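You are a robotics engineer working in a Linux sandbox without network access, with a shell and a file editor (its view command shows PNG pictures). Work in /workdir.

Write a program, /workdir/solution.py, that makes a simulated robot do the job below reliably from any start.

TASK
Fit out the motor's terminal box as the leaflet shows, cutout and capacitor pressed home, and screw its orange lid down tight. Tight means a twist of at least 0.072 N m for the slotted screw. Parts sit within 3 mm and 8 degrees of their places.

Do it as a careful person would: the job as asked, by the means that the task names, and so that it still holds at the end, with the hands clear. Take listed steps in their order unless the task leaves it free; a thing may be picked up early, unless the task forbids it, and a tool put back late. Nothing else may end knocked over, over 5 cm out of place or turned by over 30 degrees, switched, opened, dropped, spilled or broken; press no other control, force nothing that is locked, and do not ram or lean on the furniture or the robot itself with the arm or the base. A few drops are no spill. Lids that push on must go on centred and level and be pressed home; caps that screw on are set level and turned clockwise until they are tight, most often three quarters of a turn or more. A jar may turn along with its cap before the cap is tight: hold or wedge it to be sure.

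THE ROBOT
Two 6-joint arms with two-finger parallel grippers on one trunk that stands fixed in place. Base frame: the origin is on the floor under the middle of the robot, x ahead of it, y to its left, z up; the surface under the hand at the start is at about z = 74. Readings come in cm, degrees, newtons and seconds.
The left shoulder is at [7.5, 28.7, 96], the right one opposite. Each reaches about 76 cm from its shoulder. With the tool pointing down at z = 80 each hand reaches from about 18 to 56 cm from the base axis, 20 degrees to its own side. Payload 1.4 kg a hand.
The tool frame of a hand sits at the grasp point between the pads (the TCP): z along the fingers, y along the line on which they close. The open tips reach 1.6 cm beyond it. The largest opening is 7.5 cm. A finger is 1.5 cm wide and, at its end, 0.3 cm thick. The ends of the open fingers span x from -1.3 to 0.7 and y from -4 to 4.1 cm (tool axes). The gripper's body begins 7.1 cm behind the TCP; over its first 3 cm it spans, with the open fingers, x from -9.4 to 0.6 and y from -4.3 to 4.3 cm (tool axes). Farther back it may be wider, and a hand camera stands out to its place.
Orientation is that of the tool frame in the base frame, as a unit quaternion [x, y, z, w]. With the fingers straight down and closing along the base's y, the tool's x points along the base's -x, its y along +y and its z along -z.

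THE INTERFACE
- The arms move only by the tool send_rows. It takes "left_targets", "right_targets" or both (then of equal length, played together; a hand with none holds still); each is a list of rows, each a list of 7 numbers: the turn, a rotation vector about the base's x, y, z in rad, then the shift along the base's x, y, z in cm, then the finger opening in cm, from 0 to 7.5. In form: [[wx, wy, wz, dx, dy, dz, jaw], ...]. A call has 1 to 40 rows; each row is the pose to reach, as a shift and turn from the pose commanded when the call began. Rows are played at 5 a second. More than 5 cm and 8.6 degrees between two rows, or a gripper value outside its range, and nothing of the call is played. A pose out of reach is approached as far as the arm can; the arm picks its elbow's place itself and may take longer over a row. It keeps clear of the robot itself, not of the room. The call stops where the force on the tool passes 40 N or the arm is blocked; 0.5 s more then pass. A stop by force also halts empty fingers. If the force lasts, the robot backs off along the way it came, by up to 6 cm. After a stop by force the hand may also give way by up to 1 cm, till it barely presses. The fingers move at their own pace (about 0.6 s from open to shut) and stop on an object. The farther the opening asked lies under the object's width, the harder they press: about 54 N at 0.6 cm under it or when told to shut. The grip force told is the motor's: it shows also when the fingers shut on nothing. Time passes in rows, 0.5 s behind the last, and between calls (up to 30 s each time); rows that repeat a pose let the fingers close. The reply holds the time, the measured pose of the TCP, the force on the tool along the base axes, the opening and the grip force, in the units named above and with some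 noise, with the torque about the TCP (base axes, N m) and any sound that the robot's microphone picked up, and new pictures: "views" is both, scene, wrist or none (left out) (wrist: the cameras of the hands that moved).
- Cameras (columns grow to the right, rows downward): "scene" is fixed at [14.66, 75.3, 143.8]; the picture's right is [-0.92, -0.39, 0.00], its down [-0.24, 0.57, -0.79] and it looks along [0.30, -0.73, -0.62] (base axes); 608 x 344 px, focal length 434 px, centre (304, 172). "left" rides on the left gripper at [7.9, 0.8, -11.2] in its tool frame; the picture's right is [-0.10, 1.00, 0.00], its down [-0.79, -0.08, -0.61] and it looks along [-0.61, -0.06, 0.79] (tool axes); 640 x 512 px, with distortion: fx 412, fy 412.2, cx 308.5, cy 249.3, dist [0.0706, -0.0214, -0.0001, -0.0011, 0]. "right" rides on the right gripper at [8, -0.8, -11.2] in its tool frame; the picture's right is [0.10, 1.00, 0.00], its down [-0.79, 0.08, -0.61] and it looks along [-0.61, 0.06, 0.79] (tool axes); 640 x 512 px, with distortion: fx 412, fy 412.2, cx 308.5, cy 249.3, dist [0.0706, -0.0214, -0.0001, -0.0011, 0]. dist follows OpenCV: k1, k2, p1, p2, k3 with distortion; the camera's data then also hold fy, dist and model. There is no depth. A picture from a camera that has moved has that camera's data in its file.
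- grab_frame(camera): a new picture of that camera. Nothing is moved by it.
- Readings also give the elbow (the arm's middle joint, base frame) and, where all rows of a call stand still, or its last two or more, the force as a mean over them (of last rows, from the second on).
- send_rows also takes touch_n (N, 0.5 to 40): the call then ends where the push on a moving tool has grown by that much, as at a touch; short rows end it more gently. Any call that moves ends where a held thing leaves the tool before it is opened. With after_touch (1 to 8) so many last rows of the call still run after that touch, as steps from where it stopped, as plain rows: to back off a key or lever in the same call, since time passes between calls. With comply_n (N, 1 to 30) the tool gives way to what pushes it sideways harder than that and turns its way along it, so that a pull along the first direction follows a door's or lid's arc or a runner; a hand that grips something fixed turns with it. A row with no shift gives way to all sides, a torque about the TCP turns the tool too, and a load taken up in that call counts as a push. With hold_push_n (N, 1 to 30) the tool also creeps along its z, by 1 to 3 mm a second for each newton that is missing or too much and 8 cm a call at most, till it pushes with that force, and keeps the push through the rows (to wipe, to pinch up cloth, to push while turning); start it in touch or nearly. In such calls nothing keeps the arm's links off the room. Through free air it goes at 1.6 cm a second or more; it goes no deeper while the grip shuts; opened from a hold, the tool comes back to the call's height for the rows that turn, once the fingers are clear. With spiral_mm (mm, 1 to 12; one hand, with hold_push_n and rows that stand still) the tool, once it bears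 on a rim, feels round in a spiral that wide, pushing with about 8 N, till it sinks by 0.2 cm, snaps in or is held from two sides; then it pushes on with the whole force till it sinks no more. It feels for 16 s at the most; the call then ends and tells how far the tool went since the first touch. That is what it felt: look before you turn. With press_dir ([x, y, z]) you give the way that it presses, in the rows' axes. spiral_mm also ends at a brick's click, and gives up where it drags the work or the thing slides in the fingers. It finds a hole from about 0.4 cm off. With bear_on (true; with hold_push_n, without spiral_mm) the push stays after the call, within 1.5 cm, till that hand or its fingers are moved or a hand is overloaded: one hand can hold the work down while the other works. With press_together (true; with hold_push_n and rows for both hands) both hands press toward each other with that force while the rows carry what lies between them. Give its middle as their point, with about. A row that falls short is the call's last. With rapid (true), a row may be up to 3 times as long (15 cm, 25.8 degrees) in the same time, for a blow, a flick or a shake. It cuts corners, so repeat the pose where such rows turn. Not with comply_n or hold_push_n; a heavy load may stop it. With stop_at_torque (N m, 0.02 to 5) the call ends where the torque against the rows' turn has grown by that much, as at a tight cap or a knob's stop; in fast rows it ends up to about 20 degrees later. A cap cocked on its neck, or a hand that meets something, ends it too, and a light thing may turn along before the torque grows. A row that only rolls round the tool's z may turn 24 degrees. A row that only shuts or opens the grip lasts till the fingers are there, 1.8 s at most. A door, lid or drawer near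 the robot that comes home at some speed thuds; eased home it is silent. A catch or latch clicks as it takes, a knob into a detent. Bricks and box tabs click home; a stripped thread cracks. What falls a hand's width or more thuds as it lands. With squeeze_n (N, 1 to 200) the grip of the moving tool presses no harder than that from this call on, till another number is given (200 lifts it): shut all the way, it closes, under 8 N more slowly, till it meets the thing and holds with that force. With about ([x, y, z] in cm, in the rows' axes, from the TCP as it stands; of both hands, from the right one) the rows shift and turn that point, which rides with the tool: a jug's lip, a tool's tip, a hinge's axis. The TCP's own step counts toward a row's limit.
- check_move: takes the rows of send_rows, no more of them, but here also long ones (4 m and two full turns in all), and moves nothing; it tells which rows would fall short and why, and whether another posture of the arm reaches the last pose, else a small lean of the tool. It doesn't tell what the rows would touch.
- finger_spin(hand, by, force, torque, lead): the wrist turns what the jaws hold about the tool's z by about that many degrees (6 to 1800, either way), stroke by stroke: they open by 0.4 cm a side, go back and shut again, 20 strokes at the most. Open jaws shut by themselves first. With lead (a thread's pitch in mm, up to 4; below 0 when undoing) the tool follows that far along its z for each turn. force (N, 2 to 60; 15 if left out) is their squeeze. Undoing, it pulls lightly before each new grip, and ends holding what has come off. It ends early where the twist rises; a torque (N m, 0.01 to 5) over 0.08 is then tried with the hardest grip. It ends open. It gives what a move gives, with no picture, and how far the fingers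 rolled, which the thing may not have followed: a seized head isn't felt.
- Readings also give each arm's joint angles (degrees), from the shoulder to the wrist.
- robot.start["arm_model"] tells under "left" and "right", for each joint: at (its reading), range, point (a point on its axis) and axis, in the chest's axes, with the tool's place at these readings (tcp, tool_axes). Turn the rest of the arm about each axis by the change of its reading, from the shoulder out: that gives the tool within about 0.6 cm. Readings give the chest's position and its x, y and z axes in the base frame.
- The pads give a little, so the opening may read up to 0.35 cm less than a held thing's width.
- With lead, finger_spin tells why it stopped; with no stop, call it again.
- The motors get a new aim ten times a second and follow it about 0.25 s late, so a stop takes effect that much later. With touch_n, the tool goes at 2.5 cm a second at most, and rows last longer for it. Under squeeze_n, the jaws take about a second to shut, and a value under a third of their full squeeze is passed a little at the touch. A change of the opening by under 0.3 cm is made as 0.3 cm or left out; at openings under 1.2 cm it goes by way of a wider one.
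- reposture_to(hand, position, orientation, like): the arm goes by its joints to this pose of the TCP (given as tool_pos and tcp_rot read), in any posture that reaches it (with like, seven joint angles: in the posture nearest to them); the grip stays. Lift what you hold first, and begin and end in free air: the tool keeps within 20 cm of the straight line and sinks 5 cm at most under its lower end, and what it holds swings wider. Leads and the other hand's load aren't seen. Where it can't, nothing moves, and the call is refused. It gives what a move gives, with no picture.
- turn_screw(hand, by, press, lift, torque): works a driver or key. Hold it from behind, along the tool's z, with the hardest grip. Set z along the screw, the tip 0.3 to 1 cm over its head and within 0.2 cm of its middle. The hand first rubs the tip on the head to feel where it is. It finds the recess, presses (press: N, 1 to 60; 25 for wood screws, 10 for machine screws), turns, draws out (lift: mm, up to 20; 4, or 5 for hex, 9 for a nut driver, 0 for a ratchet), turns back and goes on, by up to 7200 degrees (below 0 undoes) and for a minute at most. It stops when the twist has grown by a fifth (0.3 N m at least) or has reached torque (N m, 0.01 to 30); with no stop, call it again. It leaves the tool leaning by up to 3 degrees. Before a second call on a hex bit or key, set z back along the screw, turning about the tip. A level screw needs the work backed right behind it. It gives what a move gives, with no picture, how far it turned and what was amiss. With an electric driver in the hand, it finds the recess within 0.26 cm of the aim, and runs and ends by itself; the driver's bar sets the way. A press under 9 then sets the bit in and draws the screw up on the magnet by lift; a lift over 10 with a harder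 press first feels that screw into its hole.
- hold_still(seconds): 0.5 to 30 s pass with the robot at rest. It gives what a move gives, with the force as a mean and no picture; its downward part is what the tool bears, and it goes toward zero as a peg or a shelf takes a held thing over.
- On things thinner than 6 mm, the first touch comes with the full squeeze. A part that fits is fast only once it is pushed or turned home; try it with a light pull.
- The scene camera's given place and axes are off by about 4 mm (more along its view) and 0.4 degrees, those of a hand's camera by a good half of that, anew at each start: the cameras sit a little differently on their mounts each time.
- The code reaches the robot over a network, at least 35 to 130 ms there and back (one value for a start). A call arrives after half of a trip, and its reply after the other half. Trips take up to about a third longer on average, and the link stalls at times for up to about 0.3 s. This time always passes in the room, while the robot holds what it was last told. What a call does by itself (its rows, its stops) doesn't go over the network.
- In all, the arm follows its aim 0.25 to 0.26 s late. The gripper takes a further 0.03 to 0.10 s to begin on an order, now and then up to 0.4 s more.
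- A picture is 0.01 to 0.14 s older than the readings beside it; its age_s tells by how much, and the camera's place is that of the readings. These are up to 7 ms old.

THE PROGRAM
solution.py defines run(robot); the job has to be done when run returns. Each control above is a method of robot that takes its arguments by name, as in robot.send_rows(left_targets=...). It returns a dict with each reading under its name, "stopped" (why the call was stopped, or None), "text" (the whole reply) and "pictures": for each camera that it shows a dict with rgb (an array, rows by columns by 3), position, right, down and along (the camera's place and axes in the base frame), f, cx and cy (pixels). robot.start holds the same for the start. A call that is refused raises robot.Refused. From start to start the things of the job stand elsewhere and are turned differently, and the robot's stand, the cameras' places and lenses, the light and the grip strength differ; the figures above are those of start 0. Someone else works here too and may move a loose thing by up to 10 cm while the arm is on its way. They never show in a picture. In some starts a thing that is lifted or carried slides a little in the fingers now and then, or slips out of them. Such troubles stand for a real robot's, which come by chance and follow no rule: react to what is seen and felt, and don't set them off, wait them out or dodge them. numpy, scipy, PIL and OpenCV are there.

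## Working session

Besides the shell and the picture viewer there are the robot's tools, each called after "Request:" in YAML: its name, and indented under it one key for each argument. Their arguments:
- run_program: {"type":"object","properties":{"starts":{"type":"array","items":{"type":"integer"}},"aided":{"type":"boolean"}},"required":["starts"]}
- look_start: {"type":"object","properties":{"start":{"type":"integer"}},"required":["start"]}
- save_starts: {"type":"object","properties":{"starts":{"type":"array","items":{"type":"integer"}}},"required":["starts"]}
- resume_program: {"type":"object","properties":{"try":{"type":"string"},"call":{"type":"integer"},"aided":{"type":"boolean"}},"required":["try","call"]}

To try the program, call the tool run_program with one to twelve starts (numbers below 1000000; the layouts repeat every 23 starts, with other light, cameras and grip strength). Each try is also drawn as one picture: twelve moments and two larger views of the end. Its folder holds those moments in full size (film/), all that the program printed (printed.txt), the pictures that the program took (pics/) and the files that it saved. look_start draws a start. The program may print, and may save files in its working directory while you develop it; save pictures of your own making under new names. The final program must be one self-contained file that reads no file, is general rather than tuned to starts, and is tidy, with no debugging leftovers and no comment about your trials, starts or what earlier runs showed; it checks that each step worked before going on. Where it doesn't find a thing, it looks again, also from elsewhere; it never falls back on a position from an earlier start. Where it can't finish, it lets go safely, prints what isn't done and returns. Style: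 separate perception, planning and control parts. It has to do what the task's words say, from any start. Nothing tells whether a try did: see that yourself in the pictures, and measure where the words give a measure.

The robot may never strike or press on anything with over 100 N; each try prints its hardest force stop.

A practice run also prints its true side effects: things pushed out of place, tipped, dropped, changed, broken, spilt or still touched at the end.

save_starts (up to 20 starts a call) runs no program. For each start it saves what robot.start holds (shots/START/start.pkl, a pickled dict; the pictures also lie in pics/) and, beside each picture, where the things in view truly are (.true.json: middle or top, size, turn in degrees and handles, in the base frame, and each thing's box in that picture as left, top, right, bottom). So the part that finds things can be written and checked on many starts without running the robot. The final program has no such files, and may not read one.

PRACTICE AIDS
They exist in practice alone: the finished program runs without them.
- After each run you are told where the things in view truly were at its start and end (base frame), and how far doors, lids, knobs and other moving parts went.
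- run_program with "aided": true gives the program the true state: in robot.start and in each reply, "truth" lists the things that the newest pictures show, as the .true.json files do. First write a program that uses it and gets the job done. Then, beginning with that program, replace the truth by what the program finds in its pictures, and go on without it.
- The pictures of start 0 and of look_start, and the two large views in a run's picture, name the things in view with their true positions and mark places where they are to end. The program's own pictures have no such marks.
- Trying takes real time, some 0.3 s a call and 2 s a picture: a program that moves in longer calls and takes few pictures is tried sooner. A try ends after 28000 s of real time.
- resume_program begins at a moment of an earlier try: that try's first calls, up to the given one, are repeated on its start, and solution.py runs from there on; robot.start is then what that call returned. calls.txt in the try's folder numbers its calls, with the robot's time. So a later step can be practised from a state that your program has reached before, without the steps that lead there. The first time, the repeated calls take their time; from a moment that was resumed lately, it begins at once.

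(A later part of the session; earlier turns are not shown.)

```bash
cd /workdir && cat src/40_planning.py | sed -n 361,700p
```

```text
    take = exact(source, everything) + own + bias
    at_goals = np.array([exact(goal, everything) for goal in goals])
    leave = 2 * at_goals.min(0)
    if not (np.isfinite(take).any() and np.isfinite(leave).any()):
        return None
    column = int(np.argmin(take + leave))
    best = [move(column, goals[at_goals[:, column].argmin()], True, (take + leave)[column])]
    if best[0].cost < take.min() + leave.min() + 4.0:
        return best
    stops = stops()
    table = np.array([np.concatenate([s.rough_costs(space, grasps) for space in spaces]) for s in stops])
    checked, settled = np.zeros(len(stops), bool), np.array([stops.index(stop.settles) for stop in stops], int)
    for most in (2, 3, 4):
        while len(stops):
            held, rested = [take], []
            for _ in range(most - 1):
                rested.append((held[-1] + table).min(1))
                held.append((rested[-1][:, None] + table[settled]).min(0) + own)
            column = int(np.argmin(held[-1] + leave))
            cost = (held[-1] + leave)[column]
            if not cost < best[0].cost:
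                break
            moves, used = [move(column, goals[at_goals[:, column].argmin()], True, cost)], []
            for before, at_stop in zip(held[-2::-1], rested[::-1]):
                used.append(int(np.argmin(at_stop + table[settled, column])))
                column = int(np.argmin(before + table[used[-1]]))
                moves.insert(0, move(column, stops[used[-1]], False, cost))
            used += list(settled[used])
            if checked[used].all():
                best = moves
                break
            for row in set(used):
                if not checked[row]:
                    table[row], checked[row] = exact(stops[row], np.isfinite(table[row])), True
        if np.isfinite(best[0].cost):
            return best
    return None


def cheapest_ways(kind, ways, rng):
    """The cheapest ways of a kind and their costs, found by varying the better ones of a lot less and less."""
    ways = ways[np.isfinite(kind.poses(ways)[2])][:1500]
    for spread in np.geomspace(0.16, 0.02, 2 * len(kind.steps) - 2 if len(ways) else 0):
        ways = ways[np.argsort(kind.costs(ways, 10))[:30]]
        varied = np.repeat(ways, 10, 0) + rng.normal(0, spread, (10 * len(ways), len(kind.steps))) * kind.steps
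        ways = np.vstack([ways, np.clip(varied, *kind.bounds)])
    best = sorted(zip(kind.costs(ways, np.inf), ways), key=first)[:8] if len(ways) else []
    return [(cost, way, kind) for cost, way in best if np.isfinite(cost)]


class Pinches:
    """Ways to pinch a lying part askew. Each is a square grasp's number, the shares of the greatest tilt and yaw
    by which the tool is turned away from that, and how far the jaws push the part along the bench as they shut."""

    steps = (12, 1, 1, 2)

    def __init__(self, thing, space, width, spare):
        self.thing, self.space, self.width, self.opening = thing, space, width, min(width + spare, FULL_OPENING)
        self.crowded = Space(space.arm, space.obstacles + part_obstacles(thing.part, thing.pose))
        self.grasps = all_grasps(thing.part)
        squares, balls = thing.pose @ self.grasps.tool, hand_balls(space.name, width)
        clear = (apply(squares, balls[:, :3])[..., 2] - balls[:, 3])[:, balls[:, 2] < -7].min(1) > TABLE_Z + 0.5
        self.level = np.flatnonzero(clear & (self.grasps.width == width) & (np.abs(squares[:, 2, 1]) < 0.3))
        self.bounds = (0, -1, -1, -1), (len(self.level) - 1, 1, 1, 1)

    def poses(self, ways):
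        """The shut tool's poses with the fingertips clear of the bench, the grips that result, and their costs."""
        part, chosen, (tilt, yaw, push) = self.thing.part, self.level[ways[:, 0].astype(int)], ways[:, 1:].T
        square, most = self.thing.pose @ self.grasps.tool[chosen], (18, 28) if part is LID else (58, 50)
        facing, pivot = rz(heading(square[:, :3, 1].T)), apply(square, [Z])[:, 0]
        turn = rz(most[1] * yaw) @ facing @ ry(most[0] * tilt) @ np.swapaxes(facing, 1, 2)
        tools = frame(turn, pivot) @ frame(pos=-pivot) @ square
        lowest = apply(tools, finger_shape(self.width).points)[..., 2].min(1)
        back = frame(pos=np.outer(np.maximum(TABLE_Z - lowest, 0) / np.minimum(tools[:, 2, 2], -0.1), Z))
        tools, grips = tools @ back, inverse(self.grasps.tool[chosen] @ back)
        tools[:, :2, 3] += push[:, None] * unit(tools[:, :2, 1])
        depth = apply(grips, part.holds[0][2][:1])[:, 0, 2] * (part is not LID)
        cost = self.grasps.cost[chosen] + 5 * (tilt**2 + yaw**2 + push**2) + 8 * np.maximum(depth - 1.2, 0) + lean_cost(tools) / 2
        return tools, grips, np.where(depth < TIP_Z + 0.1, cost + self.space.strain(self.space.arm.solve(tools)), np.inf)

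    def sinks(self, tools):
        return (self.opening - self.width) / 2 * np.abs(tools[..., 2, 1])

    def costs(self, ways, penalty):
        tools, _, cost = self.poses(ways)
        low, high = (frame(pos=np.outer(self.sinks(tools) + z, Z)) @ tools for z in (0.3, BENCH_RISE))
        cost += sum(self.crowded.work_cost(raised, self.opening, 0.25, penalty) for raised in (low, high)) / 2
        cost[~self.space.in_view(high, self.thing.pose[:3, 3] + Z / 2)] += penalty
        return cost + self.space.work_cost(tools, self.width, -0.05, penalty) + self.opening - self.width

    def best(self, rng):
        return cheapest_ways(self, rng.uniform(*self.bounds, (25000, 4)) * (1, 1, 1, 0.3), rng) if len(self.level) else []


def plan_fetch(thing, stops, spaces, rng):
    """A move that brings a part which cannot be gripped squarely to a better place on the bench; or None."""
    stops = [on_bench(thing.part, shift(z=0.3) @ s.pose) for s in stops if np.linalg.norm((s.pose - thing.pose)[:2, 3]) > 5]
    widths = np.unique(all_grasps(thing.part).width)
    kinds = [Pinches(thing, *choice) for choice in itertools.product(spaces, widths, (1.6, 2.6))]
    options = [option for kind in kinds for option in kind.best(rng)]
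    for anyhow, (cost, way, kind) in itertools.product((False, True), sorted(options, key=first)[:16]):
        (tool,), (grip,), _ = kind.poses(way[None])
        choices = [any_way_up(stop, thing.part, grip, kind.width) for stop in stops] if anyhow else stops
        stop, sink = easiest_stop(choices, kind.space, grip, kind.width), kind.sinks(tool)
        if stop:
            move = Move(kind.space.name, inverse(thing.pose) @ shift(z=sink) @ tool, kind.width, stop, False, cost)
            move.grip, move.opening, move.askew, move.sink = grip, kind.opening, True, sink
            return move
    return None


class Rakes:
    """Ways to rake a part along the bench with the shut fingertips. Each is the number of one of the given shifts,
    the tool's turn (about the vertical, down from it and about itself), its height as a share of the greatest, the
    gap to the part that it starts with, and the share of the shift that it makes."""

    steps = (6, 50, 40, 60, 2, 2, 2)

    def __init__(self, thing, space, shifts, efforts):
        self.space, self.shifts, self.efforts = space, np.array(shifts), np.array(efforts)
        self.body, self.centre = apply(thing.pose, thing.part.shape.points) - thing.pose[:3, 3], thing.pose[:3, 3]
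        self.top = min(self.centre[2] + self.body[:, 2].max() - TABLE_Z, 3.0)
        depths = np.arange(TIP_Z, -2.5, -0.15)
        back, front, thick = (np.interp(-depths, -FINGER[:, 0], FINGER[:, k]) for k in (1, 2, 3))
        self.outline = np.vstack([np.c_[x, side * thick, depths] for x in (back, front) for side in (-1, 1)])
        self.bounds = (0, -200, 0, -200, 0, 0, 0.4), (len(shifts) - 0.01, 200, 72, 200, 1, 0.8, 1)

    def poses(self, ways):
        """The tool's poses just behind the part, the shifts from there on, and their costs."""
        chosen, (around, lean, roll, height, gap, share) = ways[:, 0].astype(int), ways[:, 1:].T
        tools, ahead = frame(rz(around) @ ry(lean) @ rz(roll) @ DOWN), unit(self.shifts[chosen])
        tools[:, 2, 3] = height * (self.top - 0.1) - apply(tools, finger_shape(0).points)[..., 2].min(1)
        fingers = apply(tools, self.outline)
        lead = np.where(fingers[..., 2] < self.top, np.einsum("npi,ni->np", fingers, ahead), -99)
        touching = lead > lead.max(1, keepdims=True) - 0.4
        contact = np.einsum("npi,np->ni", fingers, touching / touching.sum(1, keepdims=True))
        behind = gap - (ahead @ self.body.T).min(1) + lead.max(1) - np.sum(contact * ahead, 1)
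        tools[:, :3, 3] += (self.centre - contact - behind[:, None] * ahead) * (1, 1, 0) + TABLE_Z * Z
        broadside = np.abs(np.sum(unit(tools[:, :2, 1]) * ahead[:, :2], 1))
        cost = self.efforts[chosen] + contact[:, 2] + 2 * height + 3 * (3 - gap - broadside - share) + (lean / 55) ** 2
        cost += self.space.strain(self.space.arm.solve(tools))
        return tools, share[:, None] * self.shifts[chosen] + gap[:, None] * ahead, cost

    def costs(self, ways, penalty):
        tools, shifts, cost = self.poses(ways)
        for share, height in ((0, RAKE_RISE), (0, 0.3), (0.5, 0.3), (1, 0.3)):
            cost += 1.5 * self.space.work_cost(frame(pos=share * shifts + height * Z) @ tools, 0, 0.1, penalty)
        return cost


def grip_chance(thing, place, spaces):
    """For which share of the turns that it may get a part can be gripped squarely at a place."""
    stations = [on_bench(thing.part, thing.part.resting(thing.rest, place, yaw)) for yaw in range(0, 360, 52)]
    return np.mean([any(np.isfinite(s.costs(space, all_grasps(thing.part), True)).any() for space in spaces) for s in stations])


def plan_rake(thing, spaces, clutter, rng):
    """A move that rakes a part towards a free place at which it is easier to grip; or None."""
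    here, body = thing.pose[:3, 3], apply(thing.pose, carried_balls(thing.part, np.eye(4))[:, :3]) + 0.3 * Z
    room, inland = spaces[0].distance(body, 2).min(), clutter.inland(here)
    shifts, efforts = [], []
    for ahead in rz(np.arange(0, 360, 20)) @ X:
        options = []
        for length in range(1, 14):
            if spaces[0].distance(body + length * ahead, 2).min() < min(room, 1.0) - 0.2:
                break
            if length % 3 == 1 and length > 1 and clutter.inland(here + length * ahead) >= min(inland, thing.part.radius + 4):
                options.append((0.3 * length + 8 * (1 - grip_chance(thing, here + length * ahead, spaces)), length))
        if options and min(options)[0] < 8.5:
            efforts.append(min(options)[0])
            shifts.append(min(options)[1] * ahead)
    kinds = [Rakes(thing, space, shifts, efforts) for space in spaces if shifts]
    options = [option for kind in kinds for option in cheapest_ways(kind, rng.uniform(*kind.bounds, (15000, 7)), rng)]
    if not options:
        return None
    cost, way, kind = min(options, key=first)
    (tool,), (stroke,), _ = kind.poses(way[None])
    move = Move(kind.space.name, inverse(thing.pose) @ tool, 0.0, None, False, cost)
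    move.opening, move.stroke = 0.0, stroke
    return move


def easiest_stop(stops, space, grip, width):
    """The station at which a part that is held like this is best set down, upright if possible; or None."""
    grasp = Grasps(inverse(grip)[None], np.array([width]), [0])
    costs = [stop.costs(space, grasp, True)[0] + 3 * (stop.pose[2, 2] < 0.9) for stop in stops]
    return stops[int(np.argmin(costs))] if np.isfinite(costs).any() else None


def any_way_up(stop, part, grip, width):
    """A station near a stop at which an upright tool brings a part down to the bench, however it is held."""
    tool = frame(rz(heading((stop.pose @ inverse(grip))[:3, 1]) - 90) @ DOWN, stop.pose[:3, 3])
    lowest = apply(tool, np.vstack([apply(grip, part.shape.points), finger_shape(width).points]))[:, 2].min()
    return Station(shift(z=TABLE_Z + 0.2 - lowest) @ tool @ grip, 0.5, stop.rise, -0.2)


def viewpoints(space, target, distances, rng, steepest, judge=None, count=5000, keep=300):
    """Postures from which the hand's camera has a free view of a point, each with a cost; judge may add to
    the costs of the camera's poses."""
    slant, around, spin = steepest * np.sqrt(rng.random(count)), *rng.uniform(0, 360, (2, count))
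    camera = rz(around) @ ry(180 - slant) @ rz(spin)
    sight = camera @ unit(Z - 0.27 * Y)
    distance = rng.uniform(*distances, count)
    eyes = target - sight * distance[:, None]
    postures = space.arm.solve(frame(camera, eyes) @ inverse(CAMERA_MOUNT[space.name]))
    cost = space.strain(postures) + (np.degrees(np.arccos(-sight[:, 2])) / steepest) ** 2 + distance / distances[1]
    cost += judge(frame(camera, eyes)) if judge else 0
    keep = np.argsort(cost)[: min(keep, np.isfinite(cost).sum())]
    if not len(keep):
        return postures[:0], cost[:0]
    postures, cost, eyes = postures[keep], cost[keep], eyes[keep]
    way = target + (eyes - target)[:, None] * np.linspace(0.2, 1, 12)[:, None]
    in_sight = space.distance(way.reshape(-1, 3), 2).reshape(len(eyes), -1).min(1) > 1.2
    good = in_sight & (space.clearance(postures, hand_balls(space.name, FULL_OPENING)) > 2.5)
    return postures[good], cost[good]


def spread_out(postures, cost, count, used=()):
    """Some of the postures, as unlike each other and the used ones as can be had cheaply."""
    chosen = list(used)
    for _ in range(min(count, len(postures))):
        apart = np.linalg.norm(postures[:, None] - np.array(chosen), axis=2).min(1) if chosen else 0
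        chosen.append(postures[np.argmax(apart - 0.25 * cost)])
    return chosen[len(used) :]


def tour(postures, start):
    left = list(postures)
    while left:
        start = left.pop(int(np.argmin(np.linalg.norm((np.array(left) - start) * JOINT_REACH, axis=1))))
        yield start


def in_sight(view, camera, points, box):
    """Which points on the bench a camera with this view's lens would show clearly."""
    local, eye = apply(inverse(camera), points), camera[:3, 3]
    distance = np.linalg.norm(local, axis=1)
    clear = (local[:, 2] > 1) & (distance < 55) & (eye[2] - points[:, 2] > 0.55 * distance)
    clear &= view.sees(view.lens(local), 20)
    into_box = inverse(box)
    clear[clear] = ~PLATFORM.hides(points[clear], eye, -1.5)
    clear[clear] = ~MOTOR.hides(apply(into_box, points[clear]), apply(into_box, [eye])[0], -1.5)
    return clear


def plan_sweep(spaces, lenses, views, points, box, rng, times=2, most=16):
    """Postures for each arm from which, together with the views so far, the points are all seen often enough."""
    wanted = np.full(len(points), times) - sum(in_sight(view, view.pose, points, box).astype(int) for view in views)
    options = []
    for space in spaces:
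        postures = np.radians(rng.uniform((-110, -45, 40, 0, -50, -110), (110, 55, 130, 85, 50, 110), (2500, 6)))
        postures = postures[space.strain(postures) < 1]
        postures = postures[space.clearance(postures, hand_balls(space.name, FULL_OPENING)) > 2.5][:350]
        cameras = space.arm.forward(postures) @ CAMERA_MOUNT[space.name]
        options += [(space.name, q, in_sight(lenses[space.name], c, points, box)) for q, c in zip(postures, cameras)]
    chosen = {space.name: [] for space in spaces}
    for _ in range(most):
        gains = np.array([seen for _, _, seen in options]) @ np.maximum(wanted, 0) ** 2
        if gains.max() < 6:
            break
        name, posture, seen = options.pop(int(gains.argmax()))
        chosen[name].append(posture)
        wanted = wanted - seen
    return chosen


def fingertips(tilt):
    """The pose of a leaning tool whose fingertips rest on the origin, with their pads' lowest part above it."""
    rot = DOWN @ ry(tilt)
    corners = np.array([(x, 0, z) for z, *edges, _ in FINGER[:2] for x in edges]) @ rot.T
    along = np.interp(tilt, (-45, -20, -8, 0, 8, 20, 43), (0.57, 0.4, 0.2, 0, -0.3, -0.5, -0.8))
    pad = rot @ (along, 0, np.interp(tilt, (20, 43), (TIP_Z, 1.2)))
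    return frame(rot, (-pad[0], 0, -corners[:, 2].min()))


def plan_press(spaces, top, newtons, opening, yaws):
    """The arm and the tool's pose for pressing on a pose's origin; None if there is none. At a yaw of zero the
    fingers close along the pose's y."""
    tools = top @ np.array([frame(rz(yaw)) @ fingertips(tilt) for yaw in yaws for tilt in range(-40, 31, 5)])
    point, options = top[:3, 3], []
    for space in spaces:
        postures = space.arm.solve(tools)
        give = space.arm.give(postures, point, newtons)
        cost = lean_cost(tools) + space.strain(postures + give) + 3 * np.linalg.norm(give, axis=1)
        for height in (0.3, 3.0):
            cost += space.work_cost(shift(z=height) @ tools, opening)
        options.append((cost.min(), space.name, tools[cost.argmin()]))
    cost, name, tool = min(options, key=first)
    return (name, tool) if np.isfinite(cost) else None


def plan_strokes(spaces, hole):
    """The arm and the tool's poses for the longest clockwise turn of a screw's head; None if it is too short."""
    yaws, options = np.arange(720, 0, -5), [(10, None)]
    for space in spaces:
        for tilt in range(-70, 46, 5):
            tools = frame(rz(yaws), hole) @ fingertips(tilt)
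            cost = sum(space.work_cost(shift(z=z) @ tools[:72], STROKE_OPENING, 0.1) for z in (0.3, STROKE_LIFT))
            smooth = np.abs(np.diff(space.arm.solve(tools), axis=0, prepend=0)).max(1) < 0.3
            runs, count = ndimage.label(np.tile(np.isfinite(cost), 2) & smooth)
            for run in (np.flatnonzero(runs == k + 1)[:40] for k in range(count)):
                merit = 5 * (len(run) - 1) / (1 + 0.02 * cost[run % 72].mean() + 0.1 * (tilt > 0) + 0.03 * max(-45 - tilt, 0))
                options.append((merit, (space.name, tools[run])))
    return max(options, key=first)[1]


class Doubt:
    """Guesses at how far a held part truly is from where the pictures put it, which is least sure along the line
    of sight. Each touch-down that is stopped makes some of them less likely."""

    def __init__(self, sight, spread, rng, count=4000):
        self.errors = spread * (rng.normal(0, 0.04, (count, 3)) + 0.11 * rng.standard_t(3, (count, 1)) * sight)
        self.weights = np.full(count, 1 / count)

    def stopped_at(self, offset, ledges):
        truly = offset + self.errors
        aside = np.linalg.norm(truly[:, :2], axis=1)
        chance = 0.004 + 0.08 * ((truly[:, 2] < max(ledges)) & (aside < 0.2))
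        for height, (inner, outer) in ledges.items():
            over = (0.15 + ramp(aside - inner, -0.045, 0.045)) * (1 - ramp(aside - outer, 0, 0.1))
            chance += over * np.exp(-0.5 * ((truly[:, 2] - height) / 0.06) ** 2)
        self.weights *= chance
        self.weights /= self.weights.sum()

    def chance_below(self, height, level):
        return self.weights @ (height + self.errors[:, 2] < level)

    def aim(self, rng):
        """The seeming offset at which the part most likely is right over its seat."""
        tried = self.errors[rng.choice(len(self.errors), 150, p=self.weights)]
        near = np.exp(-np.sum((tried[:, None, :2] - self.errors[:, :2]) ** 2, 2) / (2 * 0.06**2)) * self.weights
        best = near[near.sum(1).argmax()]
        return -best @ self.errors / best.sum()
```

```bash
cd /workdir && cat src/50_control.py src/60_job.py
```

```text
# ======================================================================================
# Control of one arm. Poses and postures are true ones: the readings corrected by the calibration.
# ======================================================================================

PLAY, STRAIGHTEST_ELBOW, MOST_GIVE = np.radians([1.1, 28.0, 10.0])
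HARDEST_PRESS, EMPTY = 30, 0.25


class Trouble(Exception):
    """A step went wrong in a way that looking again and starting over may mend."""


class Stopped(Trouble):
    """The robot ended a call early."""


class Missing(Trouble):
    """A part was not found, or something else is wrong that starting over will not mend."""


class Hand:
    def __init__(self, robot, name):
        self.robot, self.name = robot, name
        self.told, self.arm, self.mount, self.wood = Arm(name), Arm(name), CAMERA_MOUNT[name], None
        self.snapped, self.anchored = False, True
        self.take(robot.start)
        self.command, self.lead = self.read.copy(), np.zeros(6)
        self.jaw = float(np.clip(self.opening, 0, FULL_OPENING))

    def take(self, reply):
        """Fuses the rounded joint angles and the rounded tool pose of a reply."""
        name, side = self.name, 1 if self.name == "left" else -1
        angles = np.radians(reply[name + "_joint angles"])[[0, 1, 3, 4, 5, 6]]
        joints = (angles - (0, 0, 0, 0, np.pi / 2, 0)) * (-side, 1, 1, 1, side, side)
        tool = frame(Rotation.from_quat(reply[name + "_tcp_rot"]).as_matrix(), reply[name + "_tool_pos"])
        model = self.told.forward(joints)
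        miss = np.r_[log_rot(tool[:3, :3] @ model[:3, :3].T), tool[:3, 3] - model[:3, 3], np.zeros(6)]
        scale = np.r_[[1e-3] * 3, [7e-3] * 3, [6e-4] * 6]
        rows = np.vstack([self.told.jacobian(joints), np.eye(6)]) / scale[:, None]
        self.read = joints + np.linalg.lstsq(rows, miss / scale, rcond=None)[0]
        self.opening, self.force = reply[name + "_opening"], np.array(reply[name + "_force"])
        self.reply = reply

    @property
    def posture(self):
        return self.read + self.arm.error(self.read)

    @property
    def pose(self):
        return self.arm.forward(self.posture)

    def play(self, commands, jaws, **options):
        """Plays one row for each command (joint angles as they are read)."""
        origin, tools = self.told.forward(self.command), self.told.forward(np.array(commands))
        rows = np.c_[log_rot(tools[:, :3, :3] @ origin[:3, :3].T), tools[:, :3, 3] - origin[:3, 3], jaws]
        try:
            self.take(self.robot.send_rows(**{self.name + "_targets": rows.tolist()}, **options))
        except self.robot.Refused as refusal:
            raise Stopped(f"a move was refused ({refusal})") from refusal
        self.command, self.jaw = commands[-1], jaws[-1]
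        self.snapped |= "snap" in self.reply["text"] or "click" in self.reply["text"]
        if self.reply["stopped"] or "out of reach" in self.reply["text"]:
            reason = self.reply["stopped"] or f"a pose was out of the {self.name} arm's reach"
            self.anchor()
            raise Stopped(reason)

    def anchor(self):
        """Commands the pose that is read. Rows count from the commanded pose, which a stop leaves unknown."""
        self.command, self.lead, self.anchored = self.read.copy(), np.zeros(6), False
        tool = self.told.forward(self.command)
        pose = {"position": tool[:3, 3].tolist(), "orientation": Rotation.from_matrix(tool[:3, :3]).as_quat().tolist()}
        with contextlib.suppress(self.robot.Refused):
            self.take(self.robot.reposture_to(hand=self.name, like=list(self.reply[self.name + "_joint angles"]), **pose))
            self.anchored = not self.reply["stopped"]

    def send(self, commands, pace=1.0, **options):
        """Goes through commands, split into rows of a length that the robot takes. The elbow is kept bent, as a
        stretched arm neither keeps its course nor reads forces well."""
        rows, last = [], self.command
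        for command in commands:
            command = command + max(STRAIGHTEST_ELBOW - command[2], 0) * np.array([0, -0.5, 1, -0.5, 0, 0])
            probe = self.told.forward(last + (command - last) * np.linspace(0, 1, 9)[:, None])
            length = np.linalg.norm(np.diff(probe[:, :3, 3], axis=0), axis=1).max() * 8 / 3.5
            turn = max(angle_between(probe[:-1], probe[1:]).max() * 8 / 8.0, np.degrees(np.abs(command - last).max()) / 9.0)
            count = int(max(length, turn) / pace) + 1
            rows += [last + (command - last) * k / count for k in range(1, count + 1)]
            last = command
        for first in range(0, len(rows), 20):
            self.play(rows[first : first + 20], [self.jaw] * len(rows[first : first + 20]), **options)

    def rest(self, rows=2):
        self.send([self.command] * rows)

    def follow(self, postures, pace=1.0, **options):
        self.send([q - self.arm.error(q - self.arm.offsets) + self.lead for q in postures], pace, **options)

    def reach(self, pose, pace=0.5, **options):
        """Goes straight to a pose."""
        here = self.pose
        turn, way = log_rot(pose[:3, :3] @ here[:3, :3].T), pose[:3, 3] - here[:3, 3]
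        count = int(max(np.linalg.norm(way) / 3.0, np.degrees(np.linalg.norm(turn)) / 6.0) / pace) + 1
        shares = np.arange(1, count + 1) / count
        poses = np.array([frame(exp_rot(s * turn) @ here[:3, :3], here[:3, 3] + s * way) for s in shares])
        self.follow(self.arm.solve(poses), **options)

    def settle(self, pose, tolerance=(0.08, 0.08, 0.2), tries=4, point=(0, 0, TIP_Z)):
        """Goes to a pose in free air and corrects the command till the arm has come to rest close to it."""
        goal = self.arm.solve(pose)
        for _ in range(tries):
            self.reach(pose)
            miss = (apply(pose, [point]) - apply(self.pose, [point]))[0]
            if np.all(np.abs(miss) < tolerance) and angle_between(pose, self.pose) < 1.0:
                return True
            self.lead = np.clip(self.lead + 0.7 * (goal - self.posture), -0.08, 0.08)
        return False

    def dip(self, pose, high, low):
        """Rises to one height over a pose and comes straight down to another. Every joint comes in from the same
        side each time, so that friction and play shift the landing by the same amount."""
        line = self.arm.solve(np.array([shift(z=z) @ pose for z in np.linspace(high, low, int((high - low) / 0.25) + 2)]))
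        way = (line[0] - line[-1]) / (high - low)
        aside = np.where(way > 0, 1, -1) * np.maximum(PLAY - 0.7 * np.abs(way), 0) * (1, 0.3, 0, 0, 1, 1)
        self.lead = np.zeros(6)
        self.follow([line[0], line[0] + aside, line[0] + aside, line[0] + 0.3 * aside, line[0], *line, line[-1]])

    def land(self, pose, high, low, tries=6):
        """Dips over a pose till the readings say that the tool is right above it; returns the pose commanded."""
        command = pose
        for count in range(tries):
            self.dip(command, high, low)
            miss = twist(inverse(self.pose) @ shift(z=low) @ pose)
            if np.linalg.norm(miss * (6, 6, 6, 1, 1, 0.4)) < 0.05 + 0.015 * count:
                break
            command = command @ from_twist(miss / (1 + 0.3 * count))
        return command

    def bear(self, pose, point, newtons, rows=2):
        """Pushes straight down at a point: each joint is commanded on by as much as it gives under that load.
        Returns False if it has to push less hard, as the robot would take the arm for blocked."""
        posture = self.arm.solve(pose)
        give = self.arm.give(posture, point, newtons)
        excess = max(np.abs(give).max() / MOST_GIVE, 1.0)
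        self.follow([posture + give / excess] * rows, 0.5)
        return excess == 1.0

    def press(self, pose, point):
        """Pushes down harder and harder till something snaps: as far as it can by the joints' give, and from there
        on by letting the robot creep."""
        bearing = True
        for newtons in (*range(4, HARDEST_PRESS, 3), *[HARDEST_PRESS] * 5):
            if self.snapped:
                break
            if bearing:
                bearing = self.bear(pose, point, newtons) and newtons < 24
            else:
                self.play([self.command] * 8, [self.jaw] * 8, hold_push_n=newtons, press_dir=[0, 0, -1])
                self.anchored = False
        if not self.anchored:
            self.anchor()

    def ease(self):
        """Takes back whatever the arm presses with."""
        self.lead = np.zeros(6)
        self.follow([self.posture], 0.5)

    def set_jaw(self, opening, squeeze=200):
        self.jaw = float(np.clip(opening, 0, FULL_OPENING))
        self.send([self.command], squeeze_n=squeeze)

    def look(self):
        view = View(self.robot.grab_frame(camera=self.name)["pictures"][self.name])
        view.read = self.told.solve(view.pose @ inverse(CAMERA_MOUNT[self.name]))
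        view.hand, view.opening = self.name, self.opening
        return self.place(view)

    def place(self, view):
        """Gives one of this hand's views the camera pose that the present calibration implies."""
        view.tool = self.arm.forward(view.read + self.arm.error(view.read))
        view.pose, view.wood = view.tool @ self.mount, self.wood
        view.blind = view.paint(finger_shape(view.opening, np.vstack([FINGER, FINGER_ROOT[1:]])), view.tool, 3)
        view.blind[BODY_ROW:] = True
        return view


# ======================================================================================
# The job.
# ======================================================================================

PARKED = {"left": np.radians([50, -25, 105, 70, 0, 0]), "right": np.radians([-50, -25, 105, 70, 0, 0])}
ABOVE_ALL = TABLE_Z + 22
TIGHT_TORQUE, STROKE_PRESS = 0.12, 0.25


class Workcell:
    """The two arms and all that is known about the bench; moves the arms through free air and looks."""

    def __init__(self, robot):
        self.robot, self.rng = robot, np.random.default_rng(0)
        self.hands = {name: Hand(robot, name) for name in HANDS}
        self.usable, self.out = list(self.hands.values()), list(self.hands.values())
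        self.box, self.clutter, self.scene = None, None, None
        self.loose, self.placed, self.views, self.sightings = [], [], [], {}
        self.load, self.lost, self.impostors, self.lid_slip, self.astray = None, [], [], 0.0, False

    def space(self, hand, without=None, planned=True):
        """The room for a hand, with the other arm parked or, if not planned ahead, where it is."""
        other = next(h for h in self.hands.values() if h is not hand)
        things = arm_obstacles(other.arm, PARKED[other.name] if planned else other.posture, FULL_OPENING)
        if self.box is not None:
            things += motor_obstacles(self.box, self.clutter.slack / 2 if self.clutter else 0)
        if self.clutter is None:
            return Space(hand.arm, things, ABOVE_ALL)
        things += [o for part, seat in self.placed for o in part_obstacles(part, self.box @ seat)]
        things += [o for thing in self.loose if thing is not without for o in part_obstacles(thing.part, thing.pose)]
        return Space(hand.arm, things + [self.clutter])

    def drive(self, hand, posture, jaw=None):
        """Moves straight away from what is near, sets the jaws, and goes on to come straight down to a posture."""
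        if not hand.anchored:
            hand.anchor()
        jaw, space = hand.jaw if jaw is None else jaw, self.space(hand, planned=False)
        carried = [carried_balls(self.load.part, self.load.grip)] if self.load and self.load.hand is hand else []
        now, then = (np.vstack([hand_balls(hand.name, opening), *carried]) for opening in (hand.opening, max(jaw, 0) or hand.opening))
        out, back = way_out(space, hand.posture, now, np.vstack([now, then])), way_out(space, posture, then, then)
        path = plan_path(space, out[-1], back[-1], then, self.rng)
        if path is None:
            raise Trouble(f"no free path for the {hand.name} arm")
        hand.lead = np.zeros(6)
        if len(out) > 1:
            hand.follow([*out[1:], out[-1]])
        if abs(jaw - hand.jaw) > 0.1:
            hand.set_jaw(jaw)
        hand.follow([*path, *back[::-1], posture, posture])

    def park(self, hand):
        if hand in self.out:
            self.drive(hand, PARKED[hand.name])
            self.out.remove(hand)

    def travel(self, hand, posture, jaw=None):
        """Moves a hand to a posture, with the other one out of the way."""
        for other in [h for h in self.out if h is not hand]:
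            self.park(other)
        self.out = [hand]
        self.drive(hand, posture, jaw)

    def visit(self, hand, postures):
        """Takes a picture from each of the postures that can be reached."""
        views = []
        for posture in tour(postures, hand.posture):
            try:
                self.travel(hand, posture, FULL_OPENING)
            except Trouble:
                continue
            views.append(hand.look())
        return views

    def view_box(self, hand, count):
        space, middle = self.space(hand), self.box[:3, 3] - Z
        for distances in ((21, 32), (30, 45)):
            postures, cost = viewpoints(space, middle, distances, self.rng, 55, keep=1500)
            if len(postures) > 10:
                break
        used = [view.read for view, fit in self.sightings.items() if fit and view.hand == hand.name]
        self.views += self.visit(hand, spread_out(postures, cost, count, used))

    def calibrate(self):
        """Fits both arms' models and the box's pose to all pictures so far."""
        for hand in self.hands.values():
            own = [view for view in self.views if view.hand == hand.name]
            if len(own) > 2:
                hand.mount = find_mount(own[-12:])
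        for view in self.views:
            if view not in self.sightings:
                fit = sight_box(self.hands[view.hand].place(view))
                self.sightings[view] = fit and Fit(inverse(view.pose) @ fit.pose, fit.information)
        seen = {view: fit for view, fit in self.sightings.items() if fit}
        if not seen:
            raise Trouble("the terminal box is not where it was seen")
        poses = np.array([view.pose @ fit.pose for view, fit in seen.items()])
        apart = np.linalg.norm(poses[:, None, :3, 3] - poses[:, :3, 3], axis=2) + angle_between(poses[:, None], poses) / 3
        middle = int(apart.sum(1).argmin())
        seen = dict(item for item, near in zip(seen.items(), apart[middle] < 12) if near)
        self.box = frame(rz(heading(poses[middle, :3, 0])), (*poses[middle, :2, 3], RIM_Z))
        rows = [(view.hand, view.read, self.hands[view.hand].mount @ fit.pose, fit) for view, fit in seen.items()]
        arms, self.box, misses = calibrate(rows, self.box)
        for hand in self.hands.values():
            hand.arm = arms[hand.name]
            hand.wood = wood_colour([view for view in self.views if view.hand == hand.name], self.box)
        for view in self.views:
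            self.hands[view.hand].place(view)
        good = [row[0] for row, miss in zip(rows, misses) if miss < 6]
        self.usable = [hand for hand in self.hands.values() if good.count(hand.name) > 1]
        return misses

    def find_box(self):
        """Looks for the box with the scene camera and, if that doesn't show it, with the hands' cameras."""
        self.scene = View(self.robot.grab_frame(camera="scene")["pictures"]["scene"])
        score, pose = max((search_box(v) for v in (self.scene, View(self.robot.start["pictures"]["scene"]))), key=first)
        for bearing in (0, -35, 35, -70, 70):
            for hand in self.hands.values():
                if score > 0.45:
                    self.box = pose
                    return
                self.views += self.visit(hand, [np.radians([bearing, -15, 85, 70, 0, 0])])
                score, pose = search_box(self.views[-1])
        raise Trouble("the terminal box was not found")

    def follow_box(self, seen):
        """Takes over a sighting of the box that differs by more than the calibration's errors: it was pushed."""
        self.astray = False
        if abs(wrap(heading(seen[:3, 0]) - heading(self.box[:3, 0]))) > 1.5 or np.linalg.norm((seen - self.box)[:2, 3]) > 1.1:
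            self.box = frame(rz(heading(seen[:3, 0])), (*seen[:2, 3], RIM_Z))

    def bench_points(self, spacing=4.0, radius=44.0):
        steps = np.arange(-radius, radius + 1, spacing)
        points = np.array([(x, y, 0) for x in steps for y in steps if np.hypot(x, y) < radius])
        points += (*self.box[:2, 3], TABLE_Z)
        reach = np.min([np.linalg.norm(points[:, :2] - base[:2], axis=1) for base in ARM_BASE.values()], 0)
        return points[(reach < 78) & (points[:, 0] > -15)]

    def lenses(self):
        return {view.hand: view for view in self.views if view.opening > FULL_OPENING - 0.5}

    def survey(self):
        for hand in self.hands.values():
            self.park(hand)
        self.find_box()
        for hand in self.hands.values():
            self.view_box(hand, 5)
        self.calibrate()
        spaces = [self.space(hand) for hand in self.usable]
        sweep = plan_sweep(spaces, self.lenses(), self.views, self.bench_points(), self.box, self.rng)
        for hand in sorted(self.usable, key=lambda h: h not in self.out):
            self.views += self.visit(hand, sweep[hand.name])
        self.calibrate()

    def map_bench(self, wanted):
        self.clutter, self.loose = Clutter(self.box), []
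        self.take_stock(self.study(self.views), wanted)

    def study(self, views):
        """Enters pictures into the map, and returns the groups of spots that they show."""
        spots = []
        for view in views:
            self.clutter.carve(view)
            spots += find_spots(view, self.box)
        self.clutter.rebuild()
        return group_spots([spot for spot in spots if self.clutter.on_top(spot.place)])

    def take_stock(self, groups, wanted):
        known = self.loose + [thing for thing in self.impostors if thing.part in wanted]
        found = assign([g for g in groups if not any(thing.shows_as(g[0]) for thing in known)], wanted, self.box)
        for thing in found:
            self.clutter.explained[thing] = self.clutter.footprint(thing.part.shape, thing.pose)
        self.clutter.rebuild()
        self.loose += found
        return found

    def look_at(self, place, distance, earlier=(), along=None, steepest=50.0, show=None):
        """A picture of a place from a side unlike those of earlier ones. If possible it is taken along a level
        direction, either way, and shows some given points past the fingers."""

        def judge(lens, cameras):
            sights = unit(place - cameras[:, :3, 3])
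            cost = sum(3 * np.exp(-8 * np.sum((sights - unit(place - view.pose[:3, 3])) ** 2, 1)) for view in earlier)
            if along is not None:
                cost -= 8 * np.minimum(np.abs(sights @ along), 0.9 * np.sin(np.radians(steepest)))
            if show is not None:
                cost += 8 * np.mean(~lens.sees(lens.lens(apply(inverse(cameras), show)), 10), 1)
            return cost

        for distances in ((distance, 1.3 * distance), (1.3 * distance, 2 * distance), (2 * distance, 2 * distance + 20)):
            options = []
            for hand in self.usable:
                own = functools.partial(judge, self.lenses()[hand.name])
                postures, cost = viewpoints(self.space(hand), place, distances, self.rng, steepest, own)
                cost += 0.01 * np.linalg.norm((postures - hand.posture) * JOINT_REACH, axis=1) + 0.4 * (hand not in self.out)
                options += [(cost[k], hand, postures[k]) for k in np.argsort(cost)[:2]]
            for _, hand, posture in sorted(options, key=first):
                seen = self.visit(hand, [posture])
                if seen:
                    return seen[0]
        raise Trouble(f"no view of {np.round(place[:2])} can be had")

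    def inspect(self, thing):
        """Looks at a loose part from close by till it is clear how it lies; returns whether it is still there."""
        part, views, spots, seen = thing.part, [], [], None
        if thing.on_box():
            return True
        for _ in range(4):
            along = thing.pose[:3, 1] if part is CAPACITOR else None
            views.append(self.look_at(thing.pose[:3, 3], max(17, 3.2 * part.radius), views, along))
            spots += [g[0] for g in self.study(views[-1:]) if thing.shows_as(g[0])]
            seen = spots and recognise(sorted(spots, key=lambda spot: -spot.clearness), part, self.box)
            if seen and seen.score > 0.6 and seen.lead > (0.1 if part is CAPACITOR else 0.03):
                break
            if not seen and len(views) > 1:
                break
        if not seen or seen.score < 0.55:
            self.impostors += [thing] if seen else []
            self.lose(thing)
            return False
        thing.rest, thing.pose = seen.rest, seen.pose
        return True

    def lose(self, thing):
        self.loose.remove(thing)
        self.lost.append(thing.pose[:3, 3])
        self.clutter.explained.pop(thing, None)
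        self.clutter.rebuild()

    def search(self, part):
        """Looks for a part around the place where something was lost, and then all over the bench."""
        views = []
        while self.lost:
            place = np.array([*self.lost.pop()[:2], TABLE_Z])
            for _ in range(3):
                with contextlib.suppress(Trouble):
                    views.append(self.look_at(place, 28, views))
                if self.take_stock(self.study(views), [part]):
                    return
        sweep = plan_sweep([self.space(h) for h in self.usable], self.lenses(), views, self.bench_points(), self.box, self.rng)
        for hand in sorted(self.usable, key=lambda h: h not in self.out):
            views += self.visit(hand, sweep[hand.name])
        self.take_stock(self.study(views), [part])

    def locate(self, part):
        """A loose part of this kind that has just been seen from close by."""
        for searches in range(5):
            self.impostors = self.impostors if searches % 4 else []
            if searches:
                self.search(part)
            for thing in sorted((t for t in self.loose if t.part is part), key=lambda t: -t.score):
                if self.inspect(thing):
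                    return thing
        raise Missing(f"no {part.name} was found")
```

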